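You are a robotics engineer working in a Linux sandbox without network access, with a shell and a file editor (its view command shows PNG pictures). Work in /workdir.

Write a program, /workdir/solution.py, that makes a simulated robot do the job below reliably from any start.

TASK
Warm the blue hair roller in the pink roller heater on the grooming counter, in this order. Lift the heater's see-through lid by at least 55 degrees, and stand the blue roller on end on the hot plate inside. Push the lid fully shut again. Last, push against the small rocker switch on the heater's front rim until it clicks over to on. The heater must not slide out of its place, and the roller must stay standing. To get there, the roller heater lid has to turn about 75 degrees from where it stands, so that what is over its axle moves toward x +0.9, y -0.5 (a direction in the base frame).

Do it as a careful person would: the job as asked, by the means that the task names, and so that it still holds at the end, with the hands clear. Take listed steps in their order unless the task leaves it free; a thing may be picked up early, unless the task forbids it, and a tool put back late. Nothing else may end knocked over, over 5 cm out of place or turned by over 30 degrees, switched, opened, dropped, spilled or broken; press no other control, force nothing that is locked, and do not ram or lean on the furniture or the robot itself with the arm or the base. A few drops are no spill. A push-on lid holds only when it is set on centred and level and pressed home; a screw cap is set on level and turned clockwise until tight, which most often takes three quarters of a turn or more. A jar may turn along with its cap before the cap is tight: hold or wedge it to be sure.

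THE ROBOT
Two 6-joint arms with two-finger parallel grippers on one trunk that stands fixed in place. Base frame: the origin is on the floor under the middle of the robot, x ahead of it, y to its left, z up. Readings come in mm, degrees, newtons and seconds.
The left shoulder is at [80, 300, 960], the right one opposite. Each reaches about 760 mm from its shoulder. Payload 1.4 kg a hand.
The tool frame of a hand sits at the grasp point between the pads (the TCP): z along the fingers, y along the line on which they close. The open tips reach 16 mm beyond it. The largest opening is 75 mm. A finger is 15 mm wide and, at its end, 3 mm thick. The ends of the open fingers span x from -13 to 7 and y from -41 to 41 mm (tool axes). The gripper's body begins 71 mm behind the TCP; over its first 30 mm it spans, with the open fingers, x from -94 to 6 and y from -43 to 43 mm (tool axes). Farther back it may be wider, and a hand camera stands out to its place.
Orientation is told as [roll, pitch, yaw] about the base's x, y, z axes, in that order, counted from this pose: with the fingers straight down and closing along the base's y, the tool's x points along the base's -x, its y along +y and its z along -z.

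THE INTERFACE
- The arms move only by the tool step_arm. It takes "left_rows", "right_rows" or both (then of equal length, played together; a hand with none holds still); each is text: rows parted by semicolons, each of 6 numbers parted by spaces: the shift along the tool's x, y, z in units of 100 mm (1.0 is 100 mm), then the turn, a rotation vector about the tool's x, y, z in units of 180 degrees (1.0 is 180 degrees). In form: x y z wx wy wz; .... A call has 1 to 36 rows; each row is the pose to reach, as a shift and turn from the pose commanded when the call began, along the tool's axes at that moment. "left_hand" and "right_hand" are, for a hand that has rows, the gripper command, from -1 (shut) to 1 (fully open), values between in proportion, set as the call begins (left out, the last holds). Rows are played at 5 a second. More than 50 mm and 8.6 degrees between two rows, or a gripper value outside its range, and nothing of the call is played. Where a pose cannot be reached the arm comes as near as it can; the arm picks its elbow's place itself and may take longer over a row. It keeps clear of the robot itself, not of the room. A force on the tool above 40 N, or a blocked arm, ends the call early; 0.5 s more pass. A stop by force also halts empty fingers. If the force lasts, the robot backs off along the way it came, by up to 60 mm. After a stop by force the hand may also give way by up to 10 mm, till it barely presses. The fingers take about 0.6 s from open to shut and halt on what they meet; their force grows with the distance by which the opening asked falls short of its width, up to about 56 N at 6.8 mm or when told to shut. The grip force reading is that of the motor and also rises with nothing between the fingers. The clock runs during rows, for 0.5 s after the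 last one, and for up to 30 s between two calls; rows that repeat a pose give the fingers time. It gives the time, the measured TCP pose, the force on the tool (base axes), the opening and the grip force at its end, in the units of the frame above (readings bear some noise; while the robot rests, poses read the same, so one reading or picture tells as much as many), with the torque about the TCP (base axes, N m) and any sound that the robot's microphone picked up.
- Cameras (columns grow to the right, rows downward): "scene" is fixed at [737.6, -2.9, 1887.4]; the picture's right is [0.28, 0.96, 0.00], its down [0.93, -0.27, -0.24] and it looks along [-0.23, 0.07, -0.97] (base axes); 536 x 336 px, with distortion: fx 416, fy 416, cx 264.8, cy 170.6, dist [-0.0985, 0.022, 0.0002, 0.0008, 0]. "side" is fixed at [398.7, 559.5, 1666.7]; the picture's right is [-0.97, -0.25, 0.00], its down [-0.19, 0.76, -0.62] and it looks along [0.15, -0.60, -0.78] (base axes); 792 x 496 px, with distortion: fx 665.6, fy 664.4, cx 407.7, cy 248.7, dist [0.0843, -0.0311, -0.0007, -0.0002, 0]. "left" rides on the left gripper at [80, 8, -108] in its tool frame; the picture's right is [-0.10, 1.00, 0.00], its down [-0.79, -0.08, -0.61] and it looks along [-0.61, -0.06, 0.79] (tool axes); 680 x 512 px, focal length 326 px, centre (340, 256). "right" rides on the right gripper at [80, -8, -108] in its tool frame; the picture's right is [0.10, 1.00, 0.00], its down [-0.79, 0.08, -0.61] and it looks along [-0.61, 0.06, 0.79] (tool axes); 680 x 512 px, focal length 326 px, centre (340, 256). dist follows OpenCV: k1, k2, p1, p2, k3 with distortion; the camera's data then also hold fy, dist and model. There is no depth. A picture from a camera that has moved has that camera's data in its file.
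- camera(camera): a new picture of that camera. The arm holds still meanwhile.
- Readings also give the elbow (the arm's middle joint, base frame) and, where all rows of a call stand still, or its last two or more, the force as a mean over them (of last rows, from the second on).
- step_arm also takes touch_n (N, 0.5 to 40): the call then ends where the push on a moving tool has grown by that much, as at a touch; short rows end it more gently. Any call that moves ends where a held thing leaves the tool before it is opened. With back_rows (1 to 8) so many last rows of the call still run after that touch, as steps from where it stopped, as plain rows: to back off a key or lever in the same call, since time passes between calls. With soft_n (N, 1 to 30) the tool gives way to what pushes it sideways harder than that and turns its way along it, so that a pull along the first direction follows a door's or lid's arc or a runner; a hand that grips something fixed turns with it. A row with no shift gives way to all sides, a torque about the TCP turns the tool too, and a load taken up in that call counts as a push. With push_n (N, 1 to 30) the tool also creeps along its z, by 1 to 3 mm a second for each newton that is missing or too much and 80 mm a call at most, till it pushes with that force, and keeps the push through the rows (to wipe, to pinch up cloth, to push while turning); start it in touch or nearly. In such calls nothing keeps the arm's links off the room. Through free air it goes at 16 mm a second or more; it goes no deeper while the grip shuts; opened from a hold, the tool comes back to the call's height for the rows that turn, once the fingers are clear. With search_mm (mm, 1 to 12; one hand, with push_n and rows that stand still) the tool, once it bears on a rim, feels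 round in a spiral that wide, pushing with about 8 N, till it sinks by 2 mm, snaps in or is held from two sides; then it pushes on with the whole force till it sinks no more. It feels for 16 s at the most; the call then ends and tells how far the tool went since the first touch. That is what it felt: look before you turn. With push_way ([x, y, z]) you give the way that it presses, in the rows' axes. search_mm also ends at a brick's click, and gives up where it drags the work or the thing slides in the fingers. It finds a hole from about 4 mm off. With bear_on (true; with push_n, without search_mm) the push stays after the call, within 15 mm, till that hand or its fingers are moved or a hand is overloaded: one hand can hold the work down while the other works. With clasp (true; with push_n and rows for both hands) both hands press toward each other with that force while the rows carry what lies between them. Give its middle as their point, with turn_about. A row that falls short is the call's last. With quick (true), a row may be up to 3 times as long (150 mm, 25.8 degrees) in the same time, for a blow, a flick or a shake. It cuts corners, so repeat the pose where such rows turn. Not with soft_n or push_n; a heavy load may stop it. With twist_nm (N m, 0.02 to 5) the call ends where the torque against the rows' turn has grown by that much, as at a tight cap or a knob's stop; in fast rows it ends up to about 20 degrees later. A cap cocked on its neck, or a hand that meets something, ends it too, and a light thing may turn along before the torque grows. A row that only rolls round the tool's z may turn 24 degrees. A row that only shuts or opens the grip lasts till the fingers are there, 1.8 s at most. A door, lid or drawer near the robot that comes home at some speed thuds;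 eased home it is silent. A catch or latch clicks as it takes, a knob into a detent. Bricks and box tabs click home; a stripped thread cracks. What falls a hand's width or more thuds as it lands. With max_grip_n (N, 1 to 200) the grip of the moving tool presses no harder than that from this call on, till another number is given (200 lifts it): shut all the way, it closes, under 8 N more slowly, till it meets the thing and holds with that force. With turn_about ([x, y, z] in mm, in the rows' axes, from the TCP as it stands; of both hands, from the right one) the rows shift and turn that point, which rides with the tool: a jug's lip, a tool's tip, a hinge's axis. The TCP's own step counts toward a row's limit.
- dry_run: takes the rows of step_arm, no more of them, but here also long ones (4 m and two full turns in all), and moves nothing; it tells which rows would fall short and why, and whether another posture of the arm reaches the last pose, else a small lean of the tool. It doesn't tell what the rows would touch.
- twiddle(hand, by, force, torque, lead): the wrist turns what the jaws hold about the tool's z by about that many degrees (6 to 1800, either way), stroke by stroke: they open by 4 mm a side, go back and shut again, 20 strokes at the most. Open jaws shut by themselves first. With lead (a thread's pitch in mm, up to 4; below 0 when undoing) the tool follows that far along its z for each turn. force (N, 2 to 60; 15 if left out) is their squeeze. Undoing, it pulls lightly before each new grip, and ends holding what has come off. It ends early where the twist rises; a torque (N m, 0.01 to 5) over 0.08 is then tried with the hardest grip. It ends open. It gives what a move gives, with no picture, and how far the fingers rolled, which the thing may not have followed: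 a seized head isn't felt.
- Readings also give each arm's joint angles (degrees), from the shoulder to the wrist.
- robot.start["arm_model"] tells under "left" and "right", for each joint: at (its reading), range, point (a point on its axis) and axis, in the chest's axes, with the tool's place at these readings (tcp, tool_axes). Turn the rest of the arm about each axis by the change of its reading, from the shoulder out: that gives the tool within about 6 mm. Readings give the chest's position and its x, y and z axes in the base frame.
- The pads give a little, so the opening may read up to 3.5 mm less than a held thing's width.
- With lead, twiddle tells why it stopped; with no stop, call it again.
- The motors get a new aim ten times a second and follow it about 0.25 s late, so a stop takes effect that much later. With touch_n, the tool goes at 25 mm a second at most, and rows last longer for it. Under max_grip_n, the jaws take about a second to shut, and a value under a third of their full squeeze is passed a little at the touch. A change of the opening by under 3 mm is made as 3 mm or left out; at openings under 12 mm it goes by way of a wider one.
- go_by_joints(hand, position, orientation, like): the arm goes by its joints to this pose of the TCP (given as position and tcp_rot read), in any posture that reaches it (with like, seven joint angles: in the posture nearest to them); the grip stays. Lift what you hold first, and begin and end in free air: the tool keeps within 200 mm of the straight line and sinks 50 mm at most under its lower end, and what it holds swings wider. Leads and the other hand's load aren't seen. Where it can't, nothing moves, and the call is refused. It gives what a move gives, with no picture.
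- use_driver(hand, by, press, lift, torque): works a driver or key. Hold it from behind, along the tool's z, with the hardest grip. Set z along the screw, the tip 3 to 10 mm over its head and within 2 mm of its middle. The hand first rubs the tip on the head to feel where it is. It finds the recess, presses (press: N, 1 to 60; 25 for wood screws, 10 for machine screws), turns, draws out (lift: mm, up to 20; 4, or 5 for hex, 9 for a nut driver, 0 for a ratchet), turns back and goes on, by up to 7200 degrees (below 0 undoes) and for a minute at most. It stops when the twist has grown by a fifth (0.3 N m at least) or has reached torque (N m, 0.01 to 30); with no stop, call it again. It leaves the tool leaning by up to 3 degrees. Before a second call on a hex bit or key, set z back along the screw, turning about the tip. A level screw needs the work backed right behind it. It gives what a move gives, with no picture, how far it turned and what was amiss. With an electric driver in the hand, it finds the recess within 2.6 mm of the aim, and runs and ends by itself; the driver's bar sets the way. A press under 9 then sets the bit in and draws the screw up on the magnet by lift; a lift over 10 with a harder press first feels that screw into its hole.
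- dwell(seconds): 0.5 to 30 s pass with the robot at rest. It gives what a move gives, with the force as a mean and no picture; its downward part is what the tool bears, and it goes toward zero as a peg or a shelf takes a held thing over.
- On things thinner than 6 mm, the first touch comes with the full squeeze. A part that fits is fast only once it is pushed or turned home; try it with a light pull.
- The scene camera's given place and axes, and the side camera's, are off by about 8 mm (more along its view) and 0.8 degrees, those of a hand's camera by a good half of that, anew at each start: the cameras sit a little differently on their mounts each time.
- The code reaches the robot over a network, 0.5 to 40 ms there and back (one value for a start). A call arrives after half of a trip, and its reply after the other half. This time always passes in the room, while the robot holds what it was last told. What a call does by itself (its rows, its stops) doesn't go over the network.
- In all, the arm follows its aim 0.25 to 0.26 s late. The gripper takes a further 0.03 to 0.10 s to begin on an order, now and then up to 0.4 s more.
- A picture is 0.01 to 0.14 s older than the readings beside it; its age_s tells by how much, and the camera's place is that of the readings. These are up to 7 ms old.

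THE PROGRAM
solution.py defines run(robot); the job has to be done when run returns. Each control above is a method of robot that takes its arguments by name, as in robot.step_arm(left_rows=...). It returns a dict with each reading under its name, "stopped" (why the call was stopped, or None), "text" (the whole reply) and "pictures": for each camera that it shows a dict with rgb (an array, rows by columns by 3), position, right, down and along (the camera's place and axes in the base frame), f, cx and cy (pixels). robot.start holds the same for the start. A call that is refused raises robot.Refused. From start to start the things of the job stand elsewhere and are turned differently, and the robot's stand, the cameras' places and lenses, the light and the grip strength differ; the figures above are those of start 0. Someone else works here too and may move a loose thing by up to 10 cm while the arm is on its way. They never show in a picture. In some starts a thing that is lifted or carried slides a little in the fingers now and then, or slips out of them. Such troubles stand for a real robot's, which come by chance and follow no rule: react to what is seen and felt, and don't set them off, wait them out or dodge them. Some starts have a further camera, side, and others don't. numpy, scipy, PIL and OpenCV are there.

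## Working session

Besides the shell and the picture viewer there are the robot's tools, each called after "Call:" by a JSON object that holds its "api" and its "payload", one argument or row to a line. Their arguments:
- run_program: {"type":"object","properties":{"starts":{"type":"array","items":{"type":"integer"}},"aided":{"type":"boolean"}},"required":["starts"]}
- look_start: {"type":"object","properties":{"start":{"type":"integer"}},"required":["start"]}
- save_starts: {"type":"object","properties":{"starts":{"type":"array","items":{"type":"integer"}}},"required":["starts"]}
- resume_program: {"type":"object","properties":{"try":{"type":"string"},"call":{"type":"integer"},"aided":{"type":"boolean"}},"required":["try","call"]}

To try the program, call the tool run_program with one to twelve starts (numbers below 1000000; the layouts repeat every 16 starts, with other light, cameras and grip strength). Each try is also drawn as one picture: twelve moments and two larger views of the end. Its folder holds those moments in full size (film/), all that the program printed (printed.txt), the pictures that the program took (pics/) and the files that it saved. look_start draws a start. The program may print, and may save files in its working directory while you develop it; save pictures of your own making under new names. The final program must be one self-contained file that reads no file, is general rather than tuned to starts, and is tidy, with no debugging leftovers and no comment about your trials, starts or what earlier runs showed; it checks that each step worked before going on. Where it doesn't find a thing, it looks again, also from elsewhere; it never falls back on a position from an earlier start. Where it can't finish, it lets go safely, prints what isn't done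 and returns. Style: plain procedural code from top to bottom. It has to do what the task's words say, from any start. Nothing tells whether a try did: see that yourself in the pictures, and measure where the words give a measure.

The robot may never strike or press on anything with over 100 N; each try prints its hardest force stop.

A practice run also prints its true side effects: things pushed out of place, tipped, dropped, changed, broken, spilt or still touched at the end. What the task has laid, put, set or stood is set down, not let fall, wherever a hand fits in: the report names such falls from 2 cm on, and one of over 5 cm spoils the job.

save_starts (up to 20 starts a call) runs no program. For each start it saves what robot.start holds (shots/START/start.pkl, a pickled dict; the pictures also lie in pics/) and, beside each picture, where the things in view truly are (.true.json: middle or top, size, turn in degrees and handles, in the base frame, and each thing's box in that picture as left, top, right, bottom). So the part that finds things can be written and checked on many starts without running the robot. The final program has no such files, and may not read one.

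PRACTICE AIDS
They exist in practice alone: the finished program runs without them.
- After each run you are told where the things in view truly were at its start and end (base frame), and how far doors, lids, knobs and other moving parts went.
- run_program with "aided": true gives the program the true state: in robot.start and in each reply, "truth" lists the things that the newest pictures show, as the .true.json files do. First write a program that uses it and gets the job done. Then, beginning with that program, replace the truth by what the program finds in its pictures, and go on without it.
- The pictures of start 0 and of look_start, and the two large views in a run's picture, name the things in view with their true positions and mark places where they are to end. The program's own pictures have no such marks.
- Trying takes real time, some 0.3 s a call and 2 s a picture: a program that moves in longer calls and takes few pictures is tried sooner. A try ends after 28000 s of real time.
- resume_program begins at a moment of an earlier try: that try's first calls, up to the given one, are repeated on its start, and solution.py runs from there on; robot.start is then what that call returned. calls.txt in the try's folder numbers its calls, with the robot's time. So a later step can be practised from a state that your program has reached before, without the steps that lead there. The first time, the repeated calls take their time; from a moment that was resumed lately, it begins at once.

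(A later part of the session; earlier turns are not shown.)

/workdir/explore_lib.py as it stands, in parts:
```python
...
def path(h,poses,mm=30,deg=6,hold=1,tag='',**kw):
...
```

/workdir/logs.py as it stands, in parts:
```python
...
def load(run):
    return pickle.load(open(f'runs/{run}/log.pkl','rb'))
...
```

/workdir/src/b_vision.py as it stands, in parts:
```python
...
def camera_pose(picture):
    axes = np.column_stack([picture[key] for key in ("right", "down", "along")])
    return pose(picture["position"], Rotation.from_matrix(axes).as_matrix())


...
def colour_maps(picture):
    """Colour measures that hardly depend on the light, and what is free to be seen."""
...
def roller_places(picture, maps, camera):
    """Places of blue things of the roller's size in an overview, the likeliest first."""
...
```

Call:
{"api": "run_program", "payload": {
  "starts": [56,57,58,59,60,61,62,63]
}}

```text
start 56: the program ran to its end; ended at 185 s after 123 calls; force stops 0; side effects: none; picture: runs/030_start56/film.png
truly, at the start (base frame, mm): roller heater lid middle [683.0, 148.0, 950.0], turned to -0.0 degrees (shut 0.0, open 95.0); blue hair roller middle [643.0, -131.0, 878.0], turned -101.0 degrees; roller heater hot plate top [684.0, 148.0, 889.0], turned -120.0 degrees; roller heater switch middle [569.0, 116.0, 889.0], turned to -12.0 degrees (shut -12.0, open 12.0); comb middle [524.0, -140.0, 852.0], turned -98.0 degrees; orange flannel middle [595.0, -421.0, 853.0], its own corners [[464.0, -334.0, 853.0], [506.0, -548.0, 853.0], [722.0, -506.0, 853.0], [680.0, -292.0, 853.0]], 100% lying open; roller heater middle [667.0, 158.0, 882.0], turned -120.0 degrees; electric toothbrush middle [694.0, -200.0, 958.0], turned -90.0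 degrees; hair dryer middle [727.0, 490.0, 889.0], turned -90.0 degrees; hair dryer switch middle [724.0, 442.0, 904.0], slid to 0.0 (shut 0.0, open 20.0); pink bath sponge middle [574.0, -620.0, 870.0]; grooming counter top drawer middle [640.0, 0.0, 709.0], slid to 0.0 (shut 0.0, open 336.0)
truly, at the end (base frame, mm): roller heater lid middle [683.0, 148.0, 950.0], turned to -0.0 degrees (shut 0.0, open 95.0); blue hair roller middle [635.0, 88.0, 917.0], turned -80.0 degrees; roller heater hot plate top [684.0, 147.0, 889.0], turned -120.0 degrees; roller heater switch middle [567.0, 117.0, 889.0], turned to 12.0 degrees (shut -12.0, open 12.0); comb middle [524.0, -140.0, 852.0], turned -98.0 degrees; orange flannel middle [595.0, -421.0, 853.0], its own corners [[464.0, -334.0, 853.0], [506.0, -548.0, 853.0], [722.0, -506.0, 853.0], [680.0, -292.0, 853.0]], 100% lying open; electric toothbrush middle [694.0, -200.0, 958.0], turned -90.0 degrees; roller heater middle [667.0, 157.0, 882.0], turned -120.0 degrees; hair dryer middle [727.0, 490.0, 889.0], turned -90.0 degrees; hair dryer switch middle [724.0, 442.0, 904.0], slid to 0.0 (shut 0.0, open 20.0); pink bath sponge middle [574.0, -620.0, 870.0]; hand soap pump head middle [821.0, -450.0, 1004.0], slid to -0.0 (shut 0.0, open 16.0)
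truly, parts that move: roller heater lid turns from 0 (shut) to 95 (open) degrees: -0 at the start, -0 to 74.5 on the way, -0 at the end; roller heater switch turns from -12 (shut) to 12 (open) degrees: -12 at the start, -12 to 12 on the way, 12 at the end; hair dryer switch slides from 0 (shut) to 20 (open) mm: 0 at the start, 0 to 0 on the way, 0 at the end; grooming counter top drawer slides from 0 (shut) to 336 (open) mm: 0 at the start, 0 to 0 on the way, 0 at the end; hand soap pump head slides from 0 (shut) to 16 (open) mm: -0 at the start, -0 to -0 on the way, -0 at the end; counter power point second switch turns from -12 (shut) to 12 (open) degrees: 12 at the start, 12 to 12 on the way, 12 at the end; counter power point third switch turns from -12 (shut) to 12 (open) degrees: 12 at the start, 12 to 12 on the way, 12 at the end; counter power point first switch turns from -12 (shut) to 12 (open) degrees: 12 at the start, 12 to 12 on the way, 12 at the end

start 57: the program ran to its end; ended at 180 s after 120 calls; force stops 0; side effects: none; picture: runs/030_start57/film.png
truly, at the start (base frame, mm): roller heater lid middle [733.0, 98.0, 950.0], turned to -0.0 degrees (shut 0.0, open 95.0); blue hair roller middle [688.0, -195.0, 878.0], turned 92.0 degrees; roller heater hot plate top [734.0, 98.0, 889.0], turned -120.0 degrees; roller heater switch middle [619.0, 66.0, 889.0], turned to -12.0 degrees (shut -12.0, open 12.0); comb middle [574.0, -190.0, 852.0], turned -98.0 degrees; orange flannel middle [645.0, -471.0, 853.0], its own corners [[514.0, -384.0, 853.0], [556.0, -598.0, 853.0], [772.0, -556.0, 853.0], [730.0, -342.0, 853.0]], 100% lying open; electric toothbrush middle [744.0, -250.0, 958.0], turned -90.0 degrees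; hair dryer middle [777.0, 440.0, 889.0], turned -90.0 degrees; roller heater middle [717.0, 108.0, 882.0], turned -120.0 degrees; hair dryer switch middle [774.0, 392.0, 904.0], slid to 0.0 (shut 0.0, open 20.0); grooming counter top drawer middle [690.0, -50.0, 709.0], slid to 0.0 (shut 0.0, open 336.0); pink bath sponge middle [624.0, -670.0, 870.0]
truly, at the end (base frame, mm): roller heater lid middle [733.0, 98.0, 950.0], turned to -0.0 degrees (shut 0.0, open 95.0); blue hair roller middle [686.0, 37.0, 917.0], turned 109.0 degrees; roller heater hot plate top [734.0, 97.0, 889.0], turned -120.0 degrees; roller heater switch middle [617.0, 67.0, 889.0], turned to 12.0 degrees (shut -12.0, open 12.0); comb middle [574.0, -190.0, 852.0], turned -98.0 degrees; orange flannel middle [645.0, -471.0, 853.0], its own corners [[514.0, -384.0, 853.0], [556.0, -598.0, 853.0], [772.0, -556.0, 853.0], [730.0, -342.0, 853.0]], 100% lying open; electric toothbrush middle [744.0, -250.0, 958.0], turned -90.0 degrees; hair dryer middle [777.0, 440.0, 889.0], turned -90.0 degrees; roller heater middle [717.0, 107.0, 882.0], turned -120.0 degrees; hair dryer switch middle [774.0, 392.0, 904.0], slid to 0.0 (shut 0.0, open 20.0); pink bath sponge middle [624.0, -670.0, 870.0]
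truly, parts that move: roller heater lid turns from 0 (shut) to 95 (open) degrees: -0 at the start, -0 to 74.9 on the way, -0 at the end; roller heater switch turns from -12 (shut) to 12 (open) degrees: -12 at the start, -12 to 12 on the way, 12 at the end; hair dryer switch slides from 0 (shut) to 20 (open) mm: 0 at the start, 0 to 0 on the way, 0 at the end; grooming counter top drawer slides from 0 (shut) to 336 (open) mm: 0 at the start, 0 to 0 on the way, 0 at the end; counter power point second switch turns from -12 (shut) to 12 (open) degrees: 12 at the start, 12 to 12 on the way, 12 at the end; counter power point third switch turns from -12 (shut) to 12 (open) degrees: 12 at the start, 12 to 12 on the way, 12 at the end; counter power point first switch turns from -12 (shut) to 12 (open) degrees: 12 at the start, 12 to 12 on the way, 12 at the end; counter power point fourth switch turns from -12 (shut) to 12 (open) degrees: -12 at the start, -12 to -12 on the way, -12 at the end

start 58: the program ran to its end; ended at 183 s after 119 calls; force stops 0; side effects: none; picture: runs/030_start58/film.png
truly, at the start (base frame, mm): roller heater lid middle [683.0, 148.0, 950.0], turned to -0.0 degrees (shut 0.0, open 95.0); blue hair roller middle [613.0, -133.0, 878.0], turned 106.0 degrees; roller heater hot plate top [684.0, 148.0, 889.0], turned -120.0 degrees; roller heater switch middle [569.0, 116.0, 889.0], turned to -12.0 degrees (shut -12.0, open 12.0); comb middle [524.0, -140.0, 852.0], turned -98.0 degrees; orange flannel middle [595.0, -421.0, 853.0], its own corners [[464.0, -334.0, 853.0], [506.0, -548.0, 853.0], [722.0, -506.0, 853.0], [680.0, -292.0, 853.0]], 100% lying open; roller heater middle [667.0, 158.0, 882.0],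 turned -120.0 degrees; electric toothbrush middle [694.0, -200.0, 958.0], turned -90.0 degrees; hair dryer middle [727.0, 490.0, 889.0], turned -90.0 degrees; hair dryer switch middle [724.0, 442.0, 904.0], slid to 0.0 (shut 0.0, open 20.0); pink bath sponge middle [574.0, -620.0, 870.0]; grooming counter top drawer middle [640.0, 0.0, 709.0], slid to 0.0 (shut 0.0, open 336.0)
truly, at the end (base frame, mm): roller heater lid middle [683.0, 148.0, 950.0], turned to -0.0 degrees (shut 0.0, open 95.0); blue hair roller middle [634.0, 88.0, 917.0], turned 123.0 degrees; roller heater hot plate top [684.0, 148.0, 889.0], turned -120.0 degrees; roller heater switch middle [567.0, 117.0, 889.0], turned to 12.0 degrees (shut -12.0, open 12.0); comb middle [524.0, -140.0, 852.0], turned -98.0 degrees; orange flannel middle [595.0, -421.0, 853.0], its own corners [[464.0, -334.0, 853.0], [506.0, -548.0, 853.0], [722.0, -506.0, 853.0], [680.0, -292.0, 853.0]], 100% lying open; electric toothbrush middle [694.0, -200.0, 958.0], turned -90.0 degrees; roller heater middle [667.0, 158.0, 882.0], turned -120.0 degrees; hair dryer middle [727.0, 490.0, 889.0], turned -90.0 degrees; hair dryer switch middle [724.0, 442.0, 904.0], slid to 0.0 (shut 0.0, open 20.0); pink bath sponge middle [574.0, -620.0, 870.0]; hand soap pump head middle [821.0, -450.0, 1004.0], slid to -0.0 (shut 0.0, open 16.0)
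truly, parts that move: roller heater lid turns from 0 (shut) to 95 (open) degrees: -0 at the start, -0 to 74.8 on the way, -0 at the end; roller heater switch turns from -12 (shut) to 12 (open) degrees: -12 at the start, -12 to 12 on the way, 12 at the end; hair dryer switch slides from 0 (shut) to 20 (open) mm: 0 at the start, 0 to 0 on the way, 0 at the end; grooming counter top drawer slides from 0 (shut) to 336 (open) mm: 0 at the start, 0 to 0 on the way, 0 at the end; hand soap pump head slides from 0 (shut) to 16 (open) mm: -0 at the start, -0 to -0 on the way, -0 at the end; counter power point second switch turns from -12 (shut) to 12 (open) degrees: 12 at the start, 12 to 12 on the way, 12 at the end; counter power point third switch turns from -12 (shut) to 12 (open) degrees: 12 at the start, 12 to 12 on the way, 12 at the end; counter power point first switch turns from -12 (shut) to 12 (open) degrees: 12 at the start, 12 to 12 on the way, 12 at the end

start 59: the program ran to its end; ended at 183 s after 124 calls; force stops 0; side effects: none; picture: runs/030_start59/film.png
truly, at the start (base frame, mm): roller heater lid middle [683.0, 48.0, 950.0], turned to -0.0 degrees (shut 0.0, open 95.0); blue hair roller middle [640.0, -160.0, 878.0], turned 167.0 degrees; roller heater hot plate top [684.0, 48.0, 889.0], turned -120.0 degrees; roller heater switch middle [569.0, 16.0, 889.0], turned to -12.0 degrees (shut -12.0, open 12.0); comb middle [524.0, -240.0, 852.0], turned -98.0 degrees; hair dryer middle [727.0, 390.0, 889.0], turned -90.0 degrees; electric toothbrush middle [694.0, -300.0, 958.0], turned -90.0 degrees; orange flannel middle [595.0, -521.0, 853.0], its own corners [[464.0, -434.0, 853.0], [506.0, -648.0, 853.0], [722.0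, -606.0, 853.0], [680.0, -392.0, 853.0]], 100% lying open; hair dryer switch middle [724.0, 342.0, 904.0], slid to 0.0 (shut 0.0, open 20.0); grooming counter top drawer middle [640.0, -100.0, 709.0], slid to 0.0 (shut 0.0, open 336.0); roller heater middle [667.0, 58.0, 882.0], turned -120.0 degrees; grooming counter left door middle [485.0, 364.0, 458.0], turned to 0.0 degrees (shut 0.0, open 100.0); toothbrush charger middle [824.0, -200.0, 871.0], turned -90.0 degrees
truly, at the end (base frame, mm): roller heater lid middle [683.0, 48.0, 950.0], turned to -0.0 degrees (shut 0.0, open 95.0); blue hair roller middle [656.0, 22.0, 917.0], turned -176.0 degrees; roller heater hot plate top [684.0, 48.0, 889.0], turned -120.0 degrees; roller heater switch middle [567.0, 17.0, 889.0], turned to 11.9 degrees (shut -12.0, open 12.0); comb middle [524.0, -240.0, 852.0], turned -98.0 degrees; electric toothbrush middle [694.0, -300.0, 958.0], turned -90.0 degrees; hair dryer middle [727.0, 390.0, 889.0], turned -90.0 degrees; orange flannel middle [595.0, -521.0, 853.0], its own corners [[464.0, -434.0, 853.0], [506.0, -648.0, 853.0], [722.0, -606.0, 853.0], [680.0, -392.0, 853.0]], 100% lying open; hair dryer switch middle [724.0, 342.0, 904.0], slid to 0.0 (shut 0.0, open 20.0); roller heater middle [667.0, 58.0, 882.0], turned -120.0 degrees; grooming counter top drawer middle [640.0, -100.0, 709.0], slid to 0.0 (shut 0.0, open 336.0)
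truly, parts that move: roller heater lid turns from 0 (shut) to 95 (open) degrees: -0 at the start, -0 to 75.3 on the way, -0 at the end; roller heater switch turns from -12 (shut) to 12 (open) degrees: -12 at the start, -12 to 11.9 on the way, 11.9 at the end; hair dryer switch slides from 0 (shut) to 20 (open) mm: 0 at the start, 0 to 0 on the way, 0 at the end; grooming counter top drawer slides from 0 (shut) to 336 (open) mm: 0 at the start, 0 to 0 on the way, 0 at the end; grooming counter left door turns from 0 (shut) to 100 (open) degrees: 0 at the start, 0 to 0 on the way, 0 at the end; counter power point second switch turns from -12 (shut) to 12 (open) degrees: 12 at the start, 12 to 12 on the way, 12 at the end; counter power point third switch turns from -12 (shut) to 12 (open) degrees: 12 at the start, 12 to 12 on the way, 12 at the end; counter power point fourth switch turns from -12 (shut) to 12 (open) degrees: -12 at the start, -12 to -12 on the way, -12 at the end

start 60: the program ran to its end; ended at 200 s after 132 calls; force stops 0; side effects: none; picture: runs/030_start60/film.png
truly, at the start (base frame, mm): roller heater lid middle [683.0, 98.0, 950.0], turned to -0.0 degrees (shut 0.0, open 95.0); blue hair roller middle [607.0, -135.0, 878.0], turned 14.0 degrees; roller heater hot plate top [684.0, 98.0, 889.0], turned -120.0 degrees; roller heater switch middle [569.0, 66.0, 889.0], turned to -12.0 degrees (shut -12.0, open 12.0); comb middle [524.0, -190.0, 852.0], turned -98.0 degrees; orange flannel middle [595.0, -471.0, 853.0], its own corners [[464.0, -384.0, 853.0], [506.0, -598.0, 853.0], [722.0, -556.0, 853.0], [680.0, -342.0, 853.0]], 100% lying open; electric toothbrush middle [694.0, -250.0, 958.0], turned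 -90.0 degrees; hair dryer middle [727.0, 440.0, 889.0], turned -90.0 degrees; roller heater middle [667.0, 108.0, 882.0], turned -120.0 degrees; grooming counter top drawer middle [640.0, -50.0, 709.0], slid to 0.0 (shut 0.0, open 336.0); pink bath sponge middle [574.0, -670.0, 870.0]
truly, at the end (base frame, mm): roller heater lid middle [683.0, 98.0, 950.0], turned to -0.0 degrees (shut 0.0, open 95.0); blue hair roller middle [638.0, 47.0, 917.0], turned 35.0 degrees; roller heater hot plate top [684.0, 98.0, 889.0], turned -120.0 degrees; roller heater switch middle [567.0, 67.0, 889.0], turned to 12.0 degrees (shut -12.0, open 12.0); comb middle [524.0, -190.0, 852.0], turned -98.0 degrees; orange flannel middle [595.0, -471.0, 853.0], its own corners [[464.0, -384.0, 853.0], [506.0, -598.0, 853.0], [722.0, -556.0, 853.0], [680.0, -342.0, 853.0]], 100% lying open; electric toothbrush middle [694.0, -250.0, 958.0], turned -90.0 degrees; hair dryer middle [727.0, 440.0, 889.0], turned -90.0 degrees; roller heater middle [667.0, 108.0, 882.0], turned -120.0 degrees; pink bath sponge middle [574.0, -670.0, 870.0]
truly, parts that move: roller heater lid turns from 0 (shut) to 95 (open) degrees: -0 at the start, -0 to 73.8 on the way, -0 at the end; roller heater switch turns from -12 (shut) to 12 (open) degrees: -12 at the start, -12 to 12 on the way, 12 at the end; grooming counter top drawer slides from 0 (shut) to 336 (open) mm: 0 at the start, 0 to 0 on the way, 0 at the end; counter power point third switch turns from -12 (shut) to 12 (open) degrees: 12 at the start, 12 to 12 on the way, 12 at the end; counter power point fourth switch turns from -12 (shut) to 12 (open) degrees: -12 at the start, -12 to -12 on the way, -12 at the end; hand soap pump head slides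 from 0 (shut) to 16 (open) mm: -0 at the start, -0 to -0 on the way, -0 at the end; hair dryer switch slides from 0 (shut) to 20 (open) mm: 0 at the start, 0 to 0 on the way, 0 at the end; counter power point second switch turns from -12 (shut) to 12 (open) degrees: 12 at the start, 12 to 12 on the way, 12 at the end

start 61: the program ran to its end; ended at 188 s after 119 calls; force stops 0; side effects: none; picture: runs/030_start61/film.png
truly, at the start (base frame, mm): roller heater lid middle [733.0, 48.0, 950.0], turned to -0.0 degrees (shut 0.0, open 95.0); blue hair roller middle [672.0, -276.0, 878.0], turned 118.0 degrees; roller heater hot plate top [734.0, 48.0, 889.0], turned -120.0 degrees; roller heater switch middle [619.0, 16.0, 889.0], turned to -12.0 degrees (shut -12.0, open 12.0); comb middle [574.0, -240.0, 852.0], turned -98.0 degrees; orange flannel middle [645.0, -521.0, 853.0], its own corners [[514.0, -434.0, 853.0], [556.0, -648.0, 853.0], [772.0, -606.0, 853.0], [730.0, -392.0, 853.0]], 100% lying open; hair dryer middle [777.0, 390.0, 889.0], turned -90.0 degrees; electric toothbrush middle [744.0, -300.0, 958.0], turned -90.0 degrees; grooming counter top drawer middle [690.0, -100.0, 709.0], slid to 0.0 (shut 0.0, open 336.0); roller heater middle [717.0, 58.0, 882.0], turned -120.0 degrees
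truly, at the end (base frame, mm): roller heater lid middle [733.0, 48.0, 950.0], turned to -0.0 degrees (shut 0.0, open 95.0); blue hair roller middle [695.0, 3.0, 917.0], turned 139.0 degrees; roller heater hot plate top [734.0, 48.0, 889.0], turned -120.0 degrees; roller heater switch middle [618.0, 17.0, 889.0], turned to 12.0 degrees (shut -12.0, open 12.0); comb middle [574.0, -240.0, 852.0], turned -98.0 degrees; electric toothbrush middle [744.0, -300.0, 958.0], turned -90.0 degrees; hair dryer middle [777.0, 390.0, 889.0], turned -90.0 degrees; orange flannel middle [645.0, -521.0, 853.0], its own corners [[514.0, -434.0, 853.0], [556.0, -648.0, 853.0], [772.0, -606.0, 853.0], [730.0, -392.0, 853.0]], 100% lying open; roller heater middle [717.0, 58.0, 882.0], turned -120.0 degrees
truly, parts that move: roller heater lid turns from 0 (shut) to 95 (open) degrees: -0 at the start, -0 to 74.5 on the way, -0 at the end; roller heater switch turns from -12 (shut) to 12 (open) degrees: -12 at the start, -12 to 12 on the way, 12 at the end; grooming counter top drawer slides from 0 (shut) to 336 (open) mm: 0 at the start, 0 to 0 on the way, 0 at the end; counter power point second switch turns from -12 (shut) to 12 (open) degrees: 12 at the start, 12 to 12 on the way, 12 at the end; counter power point third switch turns from -12 (shut) to 12 (open) degrees: 12 at the start, 12 to 12 on the way, 12 at the end; counter power point first switch turns from -12 (shut) to 12 (open) degrees: 12 at the start, 12 to 12 on the way, 12 at the end; counter power point fourth switch turns from -12 (shut) to 12 (open) degrees: -12 at the start, -12 to -12 on the way, -12 at the end; hair dryer switch slides from 0 (shut) to 20 (open) mm: 0 at the start, 0 to 0 on the way, 0 at the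 end

start 62: the program ran to its end; ended at 199 s after 130 calls; force stops 0; side effects: none; picture: runs/030_start62/film.png
truly, at the start (base frame, mm): roller heater lid middle [683.0, 148.0, 950.0], turned to -0.0 degrees (shut 0.0, open 95.0); blue hair roller middle [619.0, -90.0, 878.0], turned -136.0 degrees; roller heater hot plate top [684.0, 148.0, 889.0], turned -120.0 degrees; roller heater switch middle [569.0, 116.0, 889.0], turned to -12.0 degrees (shut -12.0, open 12.0); comb middle [524.0, -140.0, 852.0], turned -98.0 degrees; orange flannel middle [595.0, -421.0, 853.0], its own corners [[464.0, -334.0, 853.0], [506.0, -548.0, 853.0], [722.0, -506.0, 853.0], [680.0, -292.0, 853.0]], 100% lying open; roller heater middle [667.0, 158.0, 882.0], turned -120.0 degrees; electric toothbrush middle [694.0, -200.0, 958.0], turned -90.0 degrees; hair dryer middle [727.0, 490.0, 889.0], turned -90.0 degrees; hair dryer switch middle [724.0, 442.0, 904.0], slid to 0.0 (shut 0.0, open 20.0); pink bath sponge middle [574.0, -620.0, 870.0]; grooming counter top drawer middle [640.0, 0.0, 709.0], slid to 0.0 (shut 0.0, open 336.0)
truly, at the end (base frame, mm): roller heater lid middle [683.0, 148.0, 950.0], turned to -0.0 degrees (shut 0.0, open 95.0); blue hair roller middle [631.0, 92.0, 917.0], turned -125.0 degrees; roller heater hot plate top [684.0, 148.0, 889.0], turned -120.0 degrees; roller heater switch middle [568.0, 117.0, 889.0], turned to 12.0 degrees (shut -12.0, open 12.0); comb middle [524.0, -140.0, 852.0], turned -98.0 degrees; orange flannel middle [595.0, -421.0, 853.0], its own corners [[464.0, -334.0, 853.0], [506.0, -548.0, 853.0], [722.0, -506.0, 853.0], [680.0, -292.0, 853.0]], 100% lying open; electric toothbrush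 middle [694.0, -200.0, 958.0], turned -90.0 degrees; roller heater middle [667.0, 158.0, 882.0], turned -120.0 degrees; hair dryer middle [727.0, 490.0, 889.0], turned -90.0 degrees; hair dryer switch middle [724.0, 442.0, 904.0], slid to 0.0 (shut 0.0, open 20.0); pink bath sponge middle [574.0, -620.0, 870.0]; hand soap pump head middle [821.0, -450.0, 1004.0], slid to -0.0 (shut 0.0, open 16.0)
truly, parts that move: roller heater lid turns from 0 (shut) to 95 (open) degrees: -0 at the start, -0 to 74.8 on the way, -0 at the end; roller heater switch turns from -12 (shut) to 12 (open) degrees: -12 at the start, -12 to 12 on the way, 12 at the end; hair dryer switch slides from 0 (shut) to 20 (open) mm: 0 at the start, 0 to 0 on the way, 0 at the end; grooming counter top drawer slides from 0 (shut) to 336 (open) mm: 0 at the start, 0 to 0 on the way, 0 at the end; hand soap pump head slides from 0 (shut) to 16 (open) mm: -0 at the start, -0 to -0 on the way, -0 at the end; counter power point fourth switch turns from -12 (shut) to 12 (open) degrees: -12 at the start, -12 to -12 on the way, -12 at the end; counter power point third switch turns from -12 (shut) to 12 (open) degrees: 12 at the start, 12 to 12 on the way, 12 at the end; counter power point second switch turns from -12 (shut) to 12 (open) degrees: 12 at the start, 12 to 12 on the way, 12 at the end

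start 63: the program ran to its end; ended at 182 s after 118 calls; force stops 0; side effects: none; picture: runs/030_start63/film.png
truly, at the start (base frame, mm): roller heater lid middle [683.0, 148.0, 950.0], turned to -0.0 degrees (shut 0.0, open 95.0); blue hair roller middle [645.0, -106.0, 878.0], turned 151.0 degrees; roller heater hot plate top [684.0, 148.0, 889.0], turned -120.0 degrees; roller heater switch middle [569.0, 116.0, 889.0], turned to -12.0 degrees (shut -12.0, open 12.0); comb middle [524.0, -140.0, 852.0], turned -98.0 degrees; orange flannel middle [595.0, -421.0, 853.0], its own corners [[464.0, -334.0, 853.0], [506.0, -548.0, 853.0], [722.0, -506.0, 853.0], [680.0, -292.0, 853.0]], 100% lying open; roller heater middle [667.0, 158.0, 882.0], turned -120.0 degrees; electric toothbrush middle [694.0, -200.0, 958.0], turned -90.0 degrees; hair dryer middle [727.0, 490.0, 889.0], turned -90.0 degrees; hair dryer switch middle [724.0, 442.0, 904.0], slid to 0.0 (shut 0.0, open 20.0); pink bath sponge middle [574.0, -620.0, 870.0]; grooming counter top drawer middle [640.0, 0.0, 709.0], slid to 0.0 (shut 0.0, open 336.0)
truly, at the end (base frame, mm): roller heater lid middle [683.0, 148.0, 950.0], turned to -0.0 degrees (shut 0.0, open 95.0); blue hair roller middle [639.0, 99.0, 917.0], turned 152.0 degrees; roller heater hot plate top [684.0, 148.0, 889.0], turned -120.0 degrees; roller heater switch middle [568.0, 117.0, 889.0], turned to 12.0 degrees (shut -12.0, open 12.0); comb middle [524.0, -140.0, 852.0], turned -98.0 degrees; orange flannel middle [595.0, -421.0, 853.0], its own corners [[464.0, -334.0, 853.0], [506.0, -548.0, 853.0], [722.0, -506.0, 853.0], [680.0, -292.0, 853.0]], 100% lying open; electric toothbrush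 middle [694.0, -200.0, 958.0], turned -90.0 degrees; roller heater middle [667.0, 157.0, 882.0], turned -120.0 degrees; hair dryer middle [727.0, 490.0, 889.0], turned -90.0 degrees; hair dryer switch middle [724.0, 442.0, 904.0], slid to 0.0 (shut 0.0, open 20.0); pink bath sponge middle [574.0, -620.0, 870.0]; hand soap pump head middle [821.0, -450.0, 1004.0], slid to -0.0 (shut 0.0, open 16.0)
truly, parts that move: roller heater lid turns from 0 (shut) to 95 (open) degrees: -0 at the start, -0 to 74.4 on the way, -0 at the end; roller heater switch turns from -12 (shut) to 12 (open) degrees: -12 at the start, -12 to 12 on the way, 12 at the end; hair dryer switch slides from 0 (shut) to 20 (open) mm: 0 at the start, 0 to 0 on the way, 0 at the end; grooming counter top drawer slides from 0 (shut) to 336 (open) mm: 0 at the start, 0 to 0 on the way, 0 at the end; hand soap pump head slides from 0 (shut) to 16 (open) mm: -0 at the start, -0 to -0 on the way, -0 at the end; counter power point second switch turns from -12 (shut) to 12 (open) degrees: 12 at the start, 12 to 12 on the way, 12 at the end; counter power point third switch turns from -12 (shut) to 12 (open) degrees: 12 at the start, 12 to 12 on the way, 12 at the end; counter power point first switch turns from -12 (shut) to 12 (open) degrees: 12 at the start, 12 to 12 on the way, 12 at the end
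```

View /workdir/runs/030_start62/film.png

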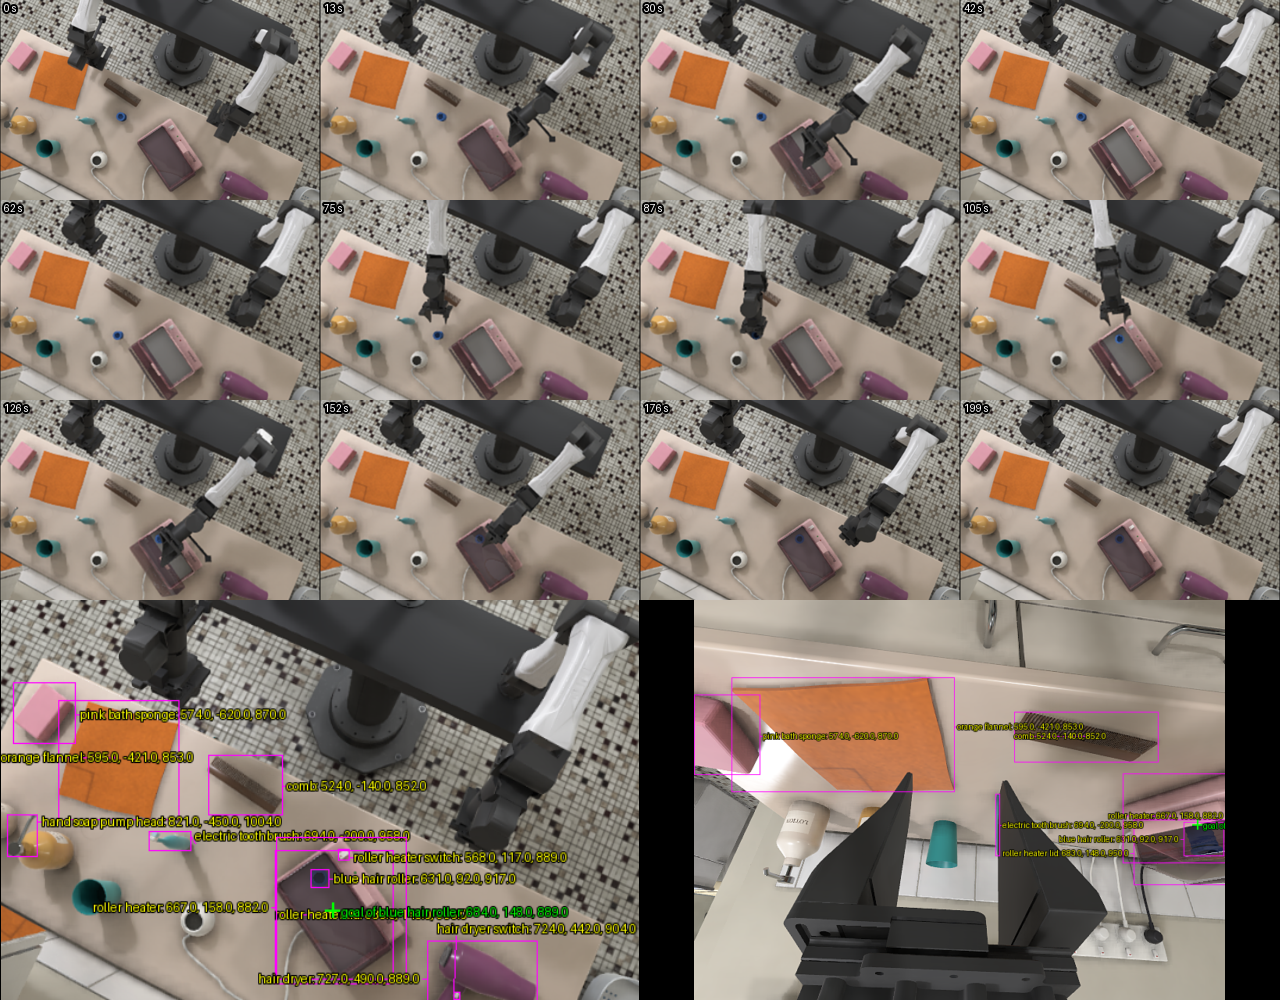

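```bash
cd /workdir && ls runs/030_start62 | head; cat runs/029_*/printed.txt runs/030_*/printed.txt | wc -c; head -c 900 runs/030_start62/calls.txt; echo; grep -il "thud\|left the tool\|out of reach" runs/029_*/*.txt runs/030_*/*.txt; for d in runs/029_* runs/030_*; do echo $d grips=$(grep -c max_grip_n $d/calls.txt) dwell=$(grep -c dwell $d/calls.txt) joints=$(grep -c go_by_joints $d/calls.txt) scene=$(ls $d/pics | grep -c "scene.png"); done; cmp solution.py backup_final_029.py && echo same
```

```text
calls.txt
film
film.png
pics
printed.txt
solution.py
0
1 2.7 s step_arm
2 5.3 s step_arm
3 5.3 s camera
4 7.6 s step_arm
5 7.7 s camera
6 13.1 s step_arm
7 13.1 s camera
8 14.8 s step_arm
9 15.7 s step_arm
10 15.8 s camera
11 17.6 s step_arm
12 18.6 s step_arm
13 19.5 s step_arm
14 20.4 s step_arm
15 21.4 s step_arm
16 22.3 s step_arm
17 23.2 s step_arm
18 24.1 s step_arm
19 24.9 s step_arm
20 25.8 s step_arm
21 26.7 s step_arm
22 27.7 s step_arm
23 28.6 s step_arm
24 29.5 s step_arm
25 30.4 s step_arm
26 31.4 s step_arm
27 32.1 s step_arm
28 33.6 s step_arm
29 35.8 s step_arm
30 38.5 s step_arm
31 38.5 s camera
32 42.2 s step_arm
33 42.2 s camera
34 45.6 s step_arm
35 45.6 s camera
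36 49.5 s step_arm
37 49.5 s camera
38 56.9 s step_arm
39 57.8 s step_arm
40 57.8 s camera
41 59.1 s step_arm
42 62.5 s step_arm
43 62.5 s camera
44 65.9 s step_arm
45 65.9 s camera
46 69.9 s step_arm
47 69.9 s camera
48 74.5 s step_arm
49 75.4 s step_arm
50 75.4
runs/029_start48 grips=0 dwell=0 joints=0 scene=4
runs/029_start49 grips=0 dwell=0 joints=0 scene=4
runs/029_start50 grips=0 dwell=0 joints=0 scene=4
runs/029_start51 grips=0 dwell=0 joints=0 scene=5
runs/029_start52 grips=0 dwell=0 joints=0 scene=4
runs/029_start53 grips=0 dwell=0 joints=0 scene=4
runs/029_start54 grips=0 dwell=0 joints=0 scene=4
runs/029_start55 grips=0 dwell=0 joints=0 scene=4
runs/030_start56 grips=0 dwell=0 joints=0 scene=4
runs/030_start57 grips=0 dwell=0 joints=0 scene=4
runs/030_start58 grips=0 dwell=0 joints=0 scene=4
runs/030_start59 grips=0 dwell=0 joints=0 scene=4
runs/030_start60 grips=0 dwell=0 joints=0 scene=5
runs/030_start61 grips=0 dwell=0 joints=0 scene=4
runs/030_start62 grips=0 dwell=0 joints=0 scene=5
runs/030_start63 grips=0 dwell=0 joints=0 scene=4
same
```

```bash
cd /workdir && python3 - <<'E'
import json,glob,numpy as np
f=sorted(glob.glob('shots/100/**/*scene*.true.json',recursive=True))[0]
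T=json.load(open(f))
for t in (T if isinstance(T,list) else T.get('things',T)):
    if any(k in str(t.get('name')) for k in ('plate','blue')): print(t)
ends={48:((629,92),(684,147)),49:((651,27),(684,48)),50:((684,40),(734,98)),51:((633,57),(684,98)),52:((648,55),(684,98)),53:((692,-4),(734,47)),54:((684,37),(734,98)),55:((685,-14),(734,48)),56:((635,88),(684,147)),57:((686,37),(734,97)),58:((634,88),(684,148)),59:((656,22),(684,48)),60:((638,47),(684,98)),61:((695,3),(734,48)),62:((631,92),(684,148)),63:((639,99),(684,148))}
a=np.radians(30); R=np.array([[np.cos(a),-np.sin(a)],[np.sin(a),np.cos(a)]])
for s,(r,p) in ends.items():
    d=R@np.subtract(r,p); print(s,d.round(),'dist',round(np.hypot(*d)),'rim of roller to plate edge',(np.array([56,108])-abs(d)-17.7).round())
E
for s in 029_start51 030_start60 030_start62; do ls runs/$s/pics | grep "scene.png" | tr '\n' ' '; echo; done
```

```text
{'name': 'blue hair roller', 'centre': [632.0, -143.0, 878.0], 'size': [36.0, 36.0, 57.0], 'yaw': 15.0, 'tilt': 0, 'foot_top_z': [850.0, 907.0], 'box': [196, 204, 214, 223]}
{'name': 'roller heater hot plate', 'top': [684.0, 98.0, 889.0], 'size': [216.0, 112.0], 'yaw': -120.0}
48 [-20. -75.] dist 78 rim of roller to plate edge [18. 15.]
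49 [-18. -35.] dist 39 rim of roller to plate edge [20. 56.]
50 [-14. -75.] dist 77 rim of roller to plate edge [24. 15.]
51 [-24. -61.] dist 65 rim of roller to plate edge [15. 29.]
52 [-10. -55.] dist 56 rim of roller to plate edge [29. 35.]
53 [-11. -65.] dist 66 rim of roller to plate edge [27. 25.]
54 [-13. -78.] dist 79 rim of roller to plate edge [25. 12.]
55 [-11. -78.] dist 79 rim of roller to plate edge [27. 12.]
56 [-13. -76.] dist 77 rim of roller to plate edge [25. 15.]
57 [-12. -76.] dist 77 rim of roller to plate edge [27. 14.]
58 [-13. -77.] dist 78 rim of roller to plate edge [25. 13.]
59 [-11. -37.] dist 38 rim of roller to plate edge [27. 54.]
60 [-14. -67.] dist 69 rim of roller to plate edge [24. 23.]
61 [-11. -58.] dist 60 rim of roller to plate edge [27. 32.]
62 [-18. -75.] dist 77 rim of roller to plate edge [20. 15.]
63 [-14. -65.] dist 67 rim of roller to plate edge [24. 25.]
000_scene.png 004_scene.png 041_scene.png 054_scene.png 131_scene.png 
000_scene.png 004_scene.png 041_scene.png 054_scene.png 136_scene.png 
000_scene.png 004_scene.png 040_scene.png 053_scene.png 134_scene.png 
```

```bash
cd /workdir && cat > moved.py <<'E'
import sys,glob,json,numpy as np,os
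from PIL import Image
sys.path.insert(0,'/workdir'); import solution as S
for d in sys.argv[1:]:
    fs=sorted(glob.glob(d+'/pics/*_scene.png'))
    if len(fs)==4: continue
    out=[]
    for f in fs:
        p=json.load(open(f[:-4]+'.json')); p['rgb']=np.array(Image.open(f).convert('RGB'))
        out.append((os.path.basename(f)[:3],[q[:2].round().tolist() for q in S.roller_places(p,S.colour_maps(p),S.camera_pose(p))]))
    print(d,out)
E
python3 moved.py runs/029_* runs/030_*
```

```text
runs/029_start51 [('000', [[640.0, -195.0]]), ('004', [[641.0, -197.0]]), ('041', [[641.0, -196.0]]), ('054', [[611.0, -245.0]]), ('131', [[652.0, 43.0]])]
runs/030_start60 [('000', [[600.0, -145.0]]), ('004', [[599.0, -145.0]]), ('041', [[600.0, -145.0]]), ('054', [[623.0, -56.0]]), ('136', [[627.0, 45.0]])]
runs/030_start62 [('000', [[626.0, -89.0]]), ('004', [[627.0, -88.0]]), ('040', [[626.0, -86.0]]), ('053', [[700.0, -64.0]]), ('134', [[638.0, 93.0]])]
```

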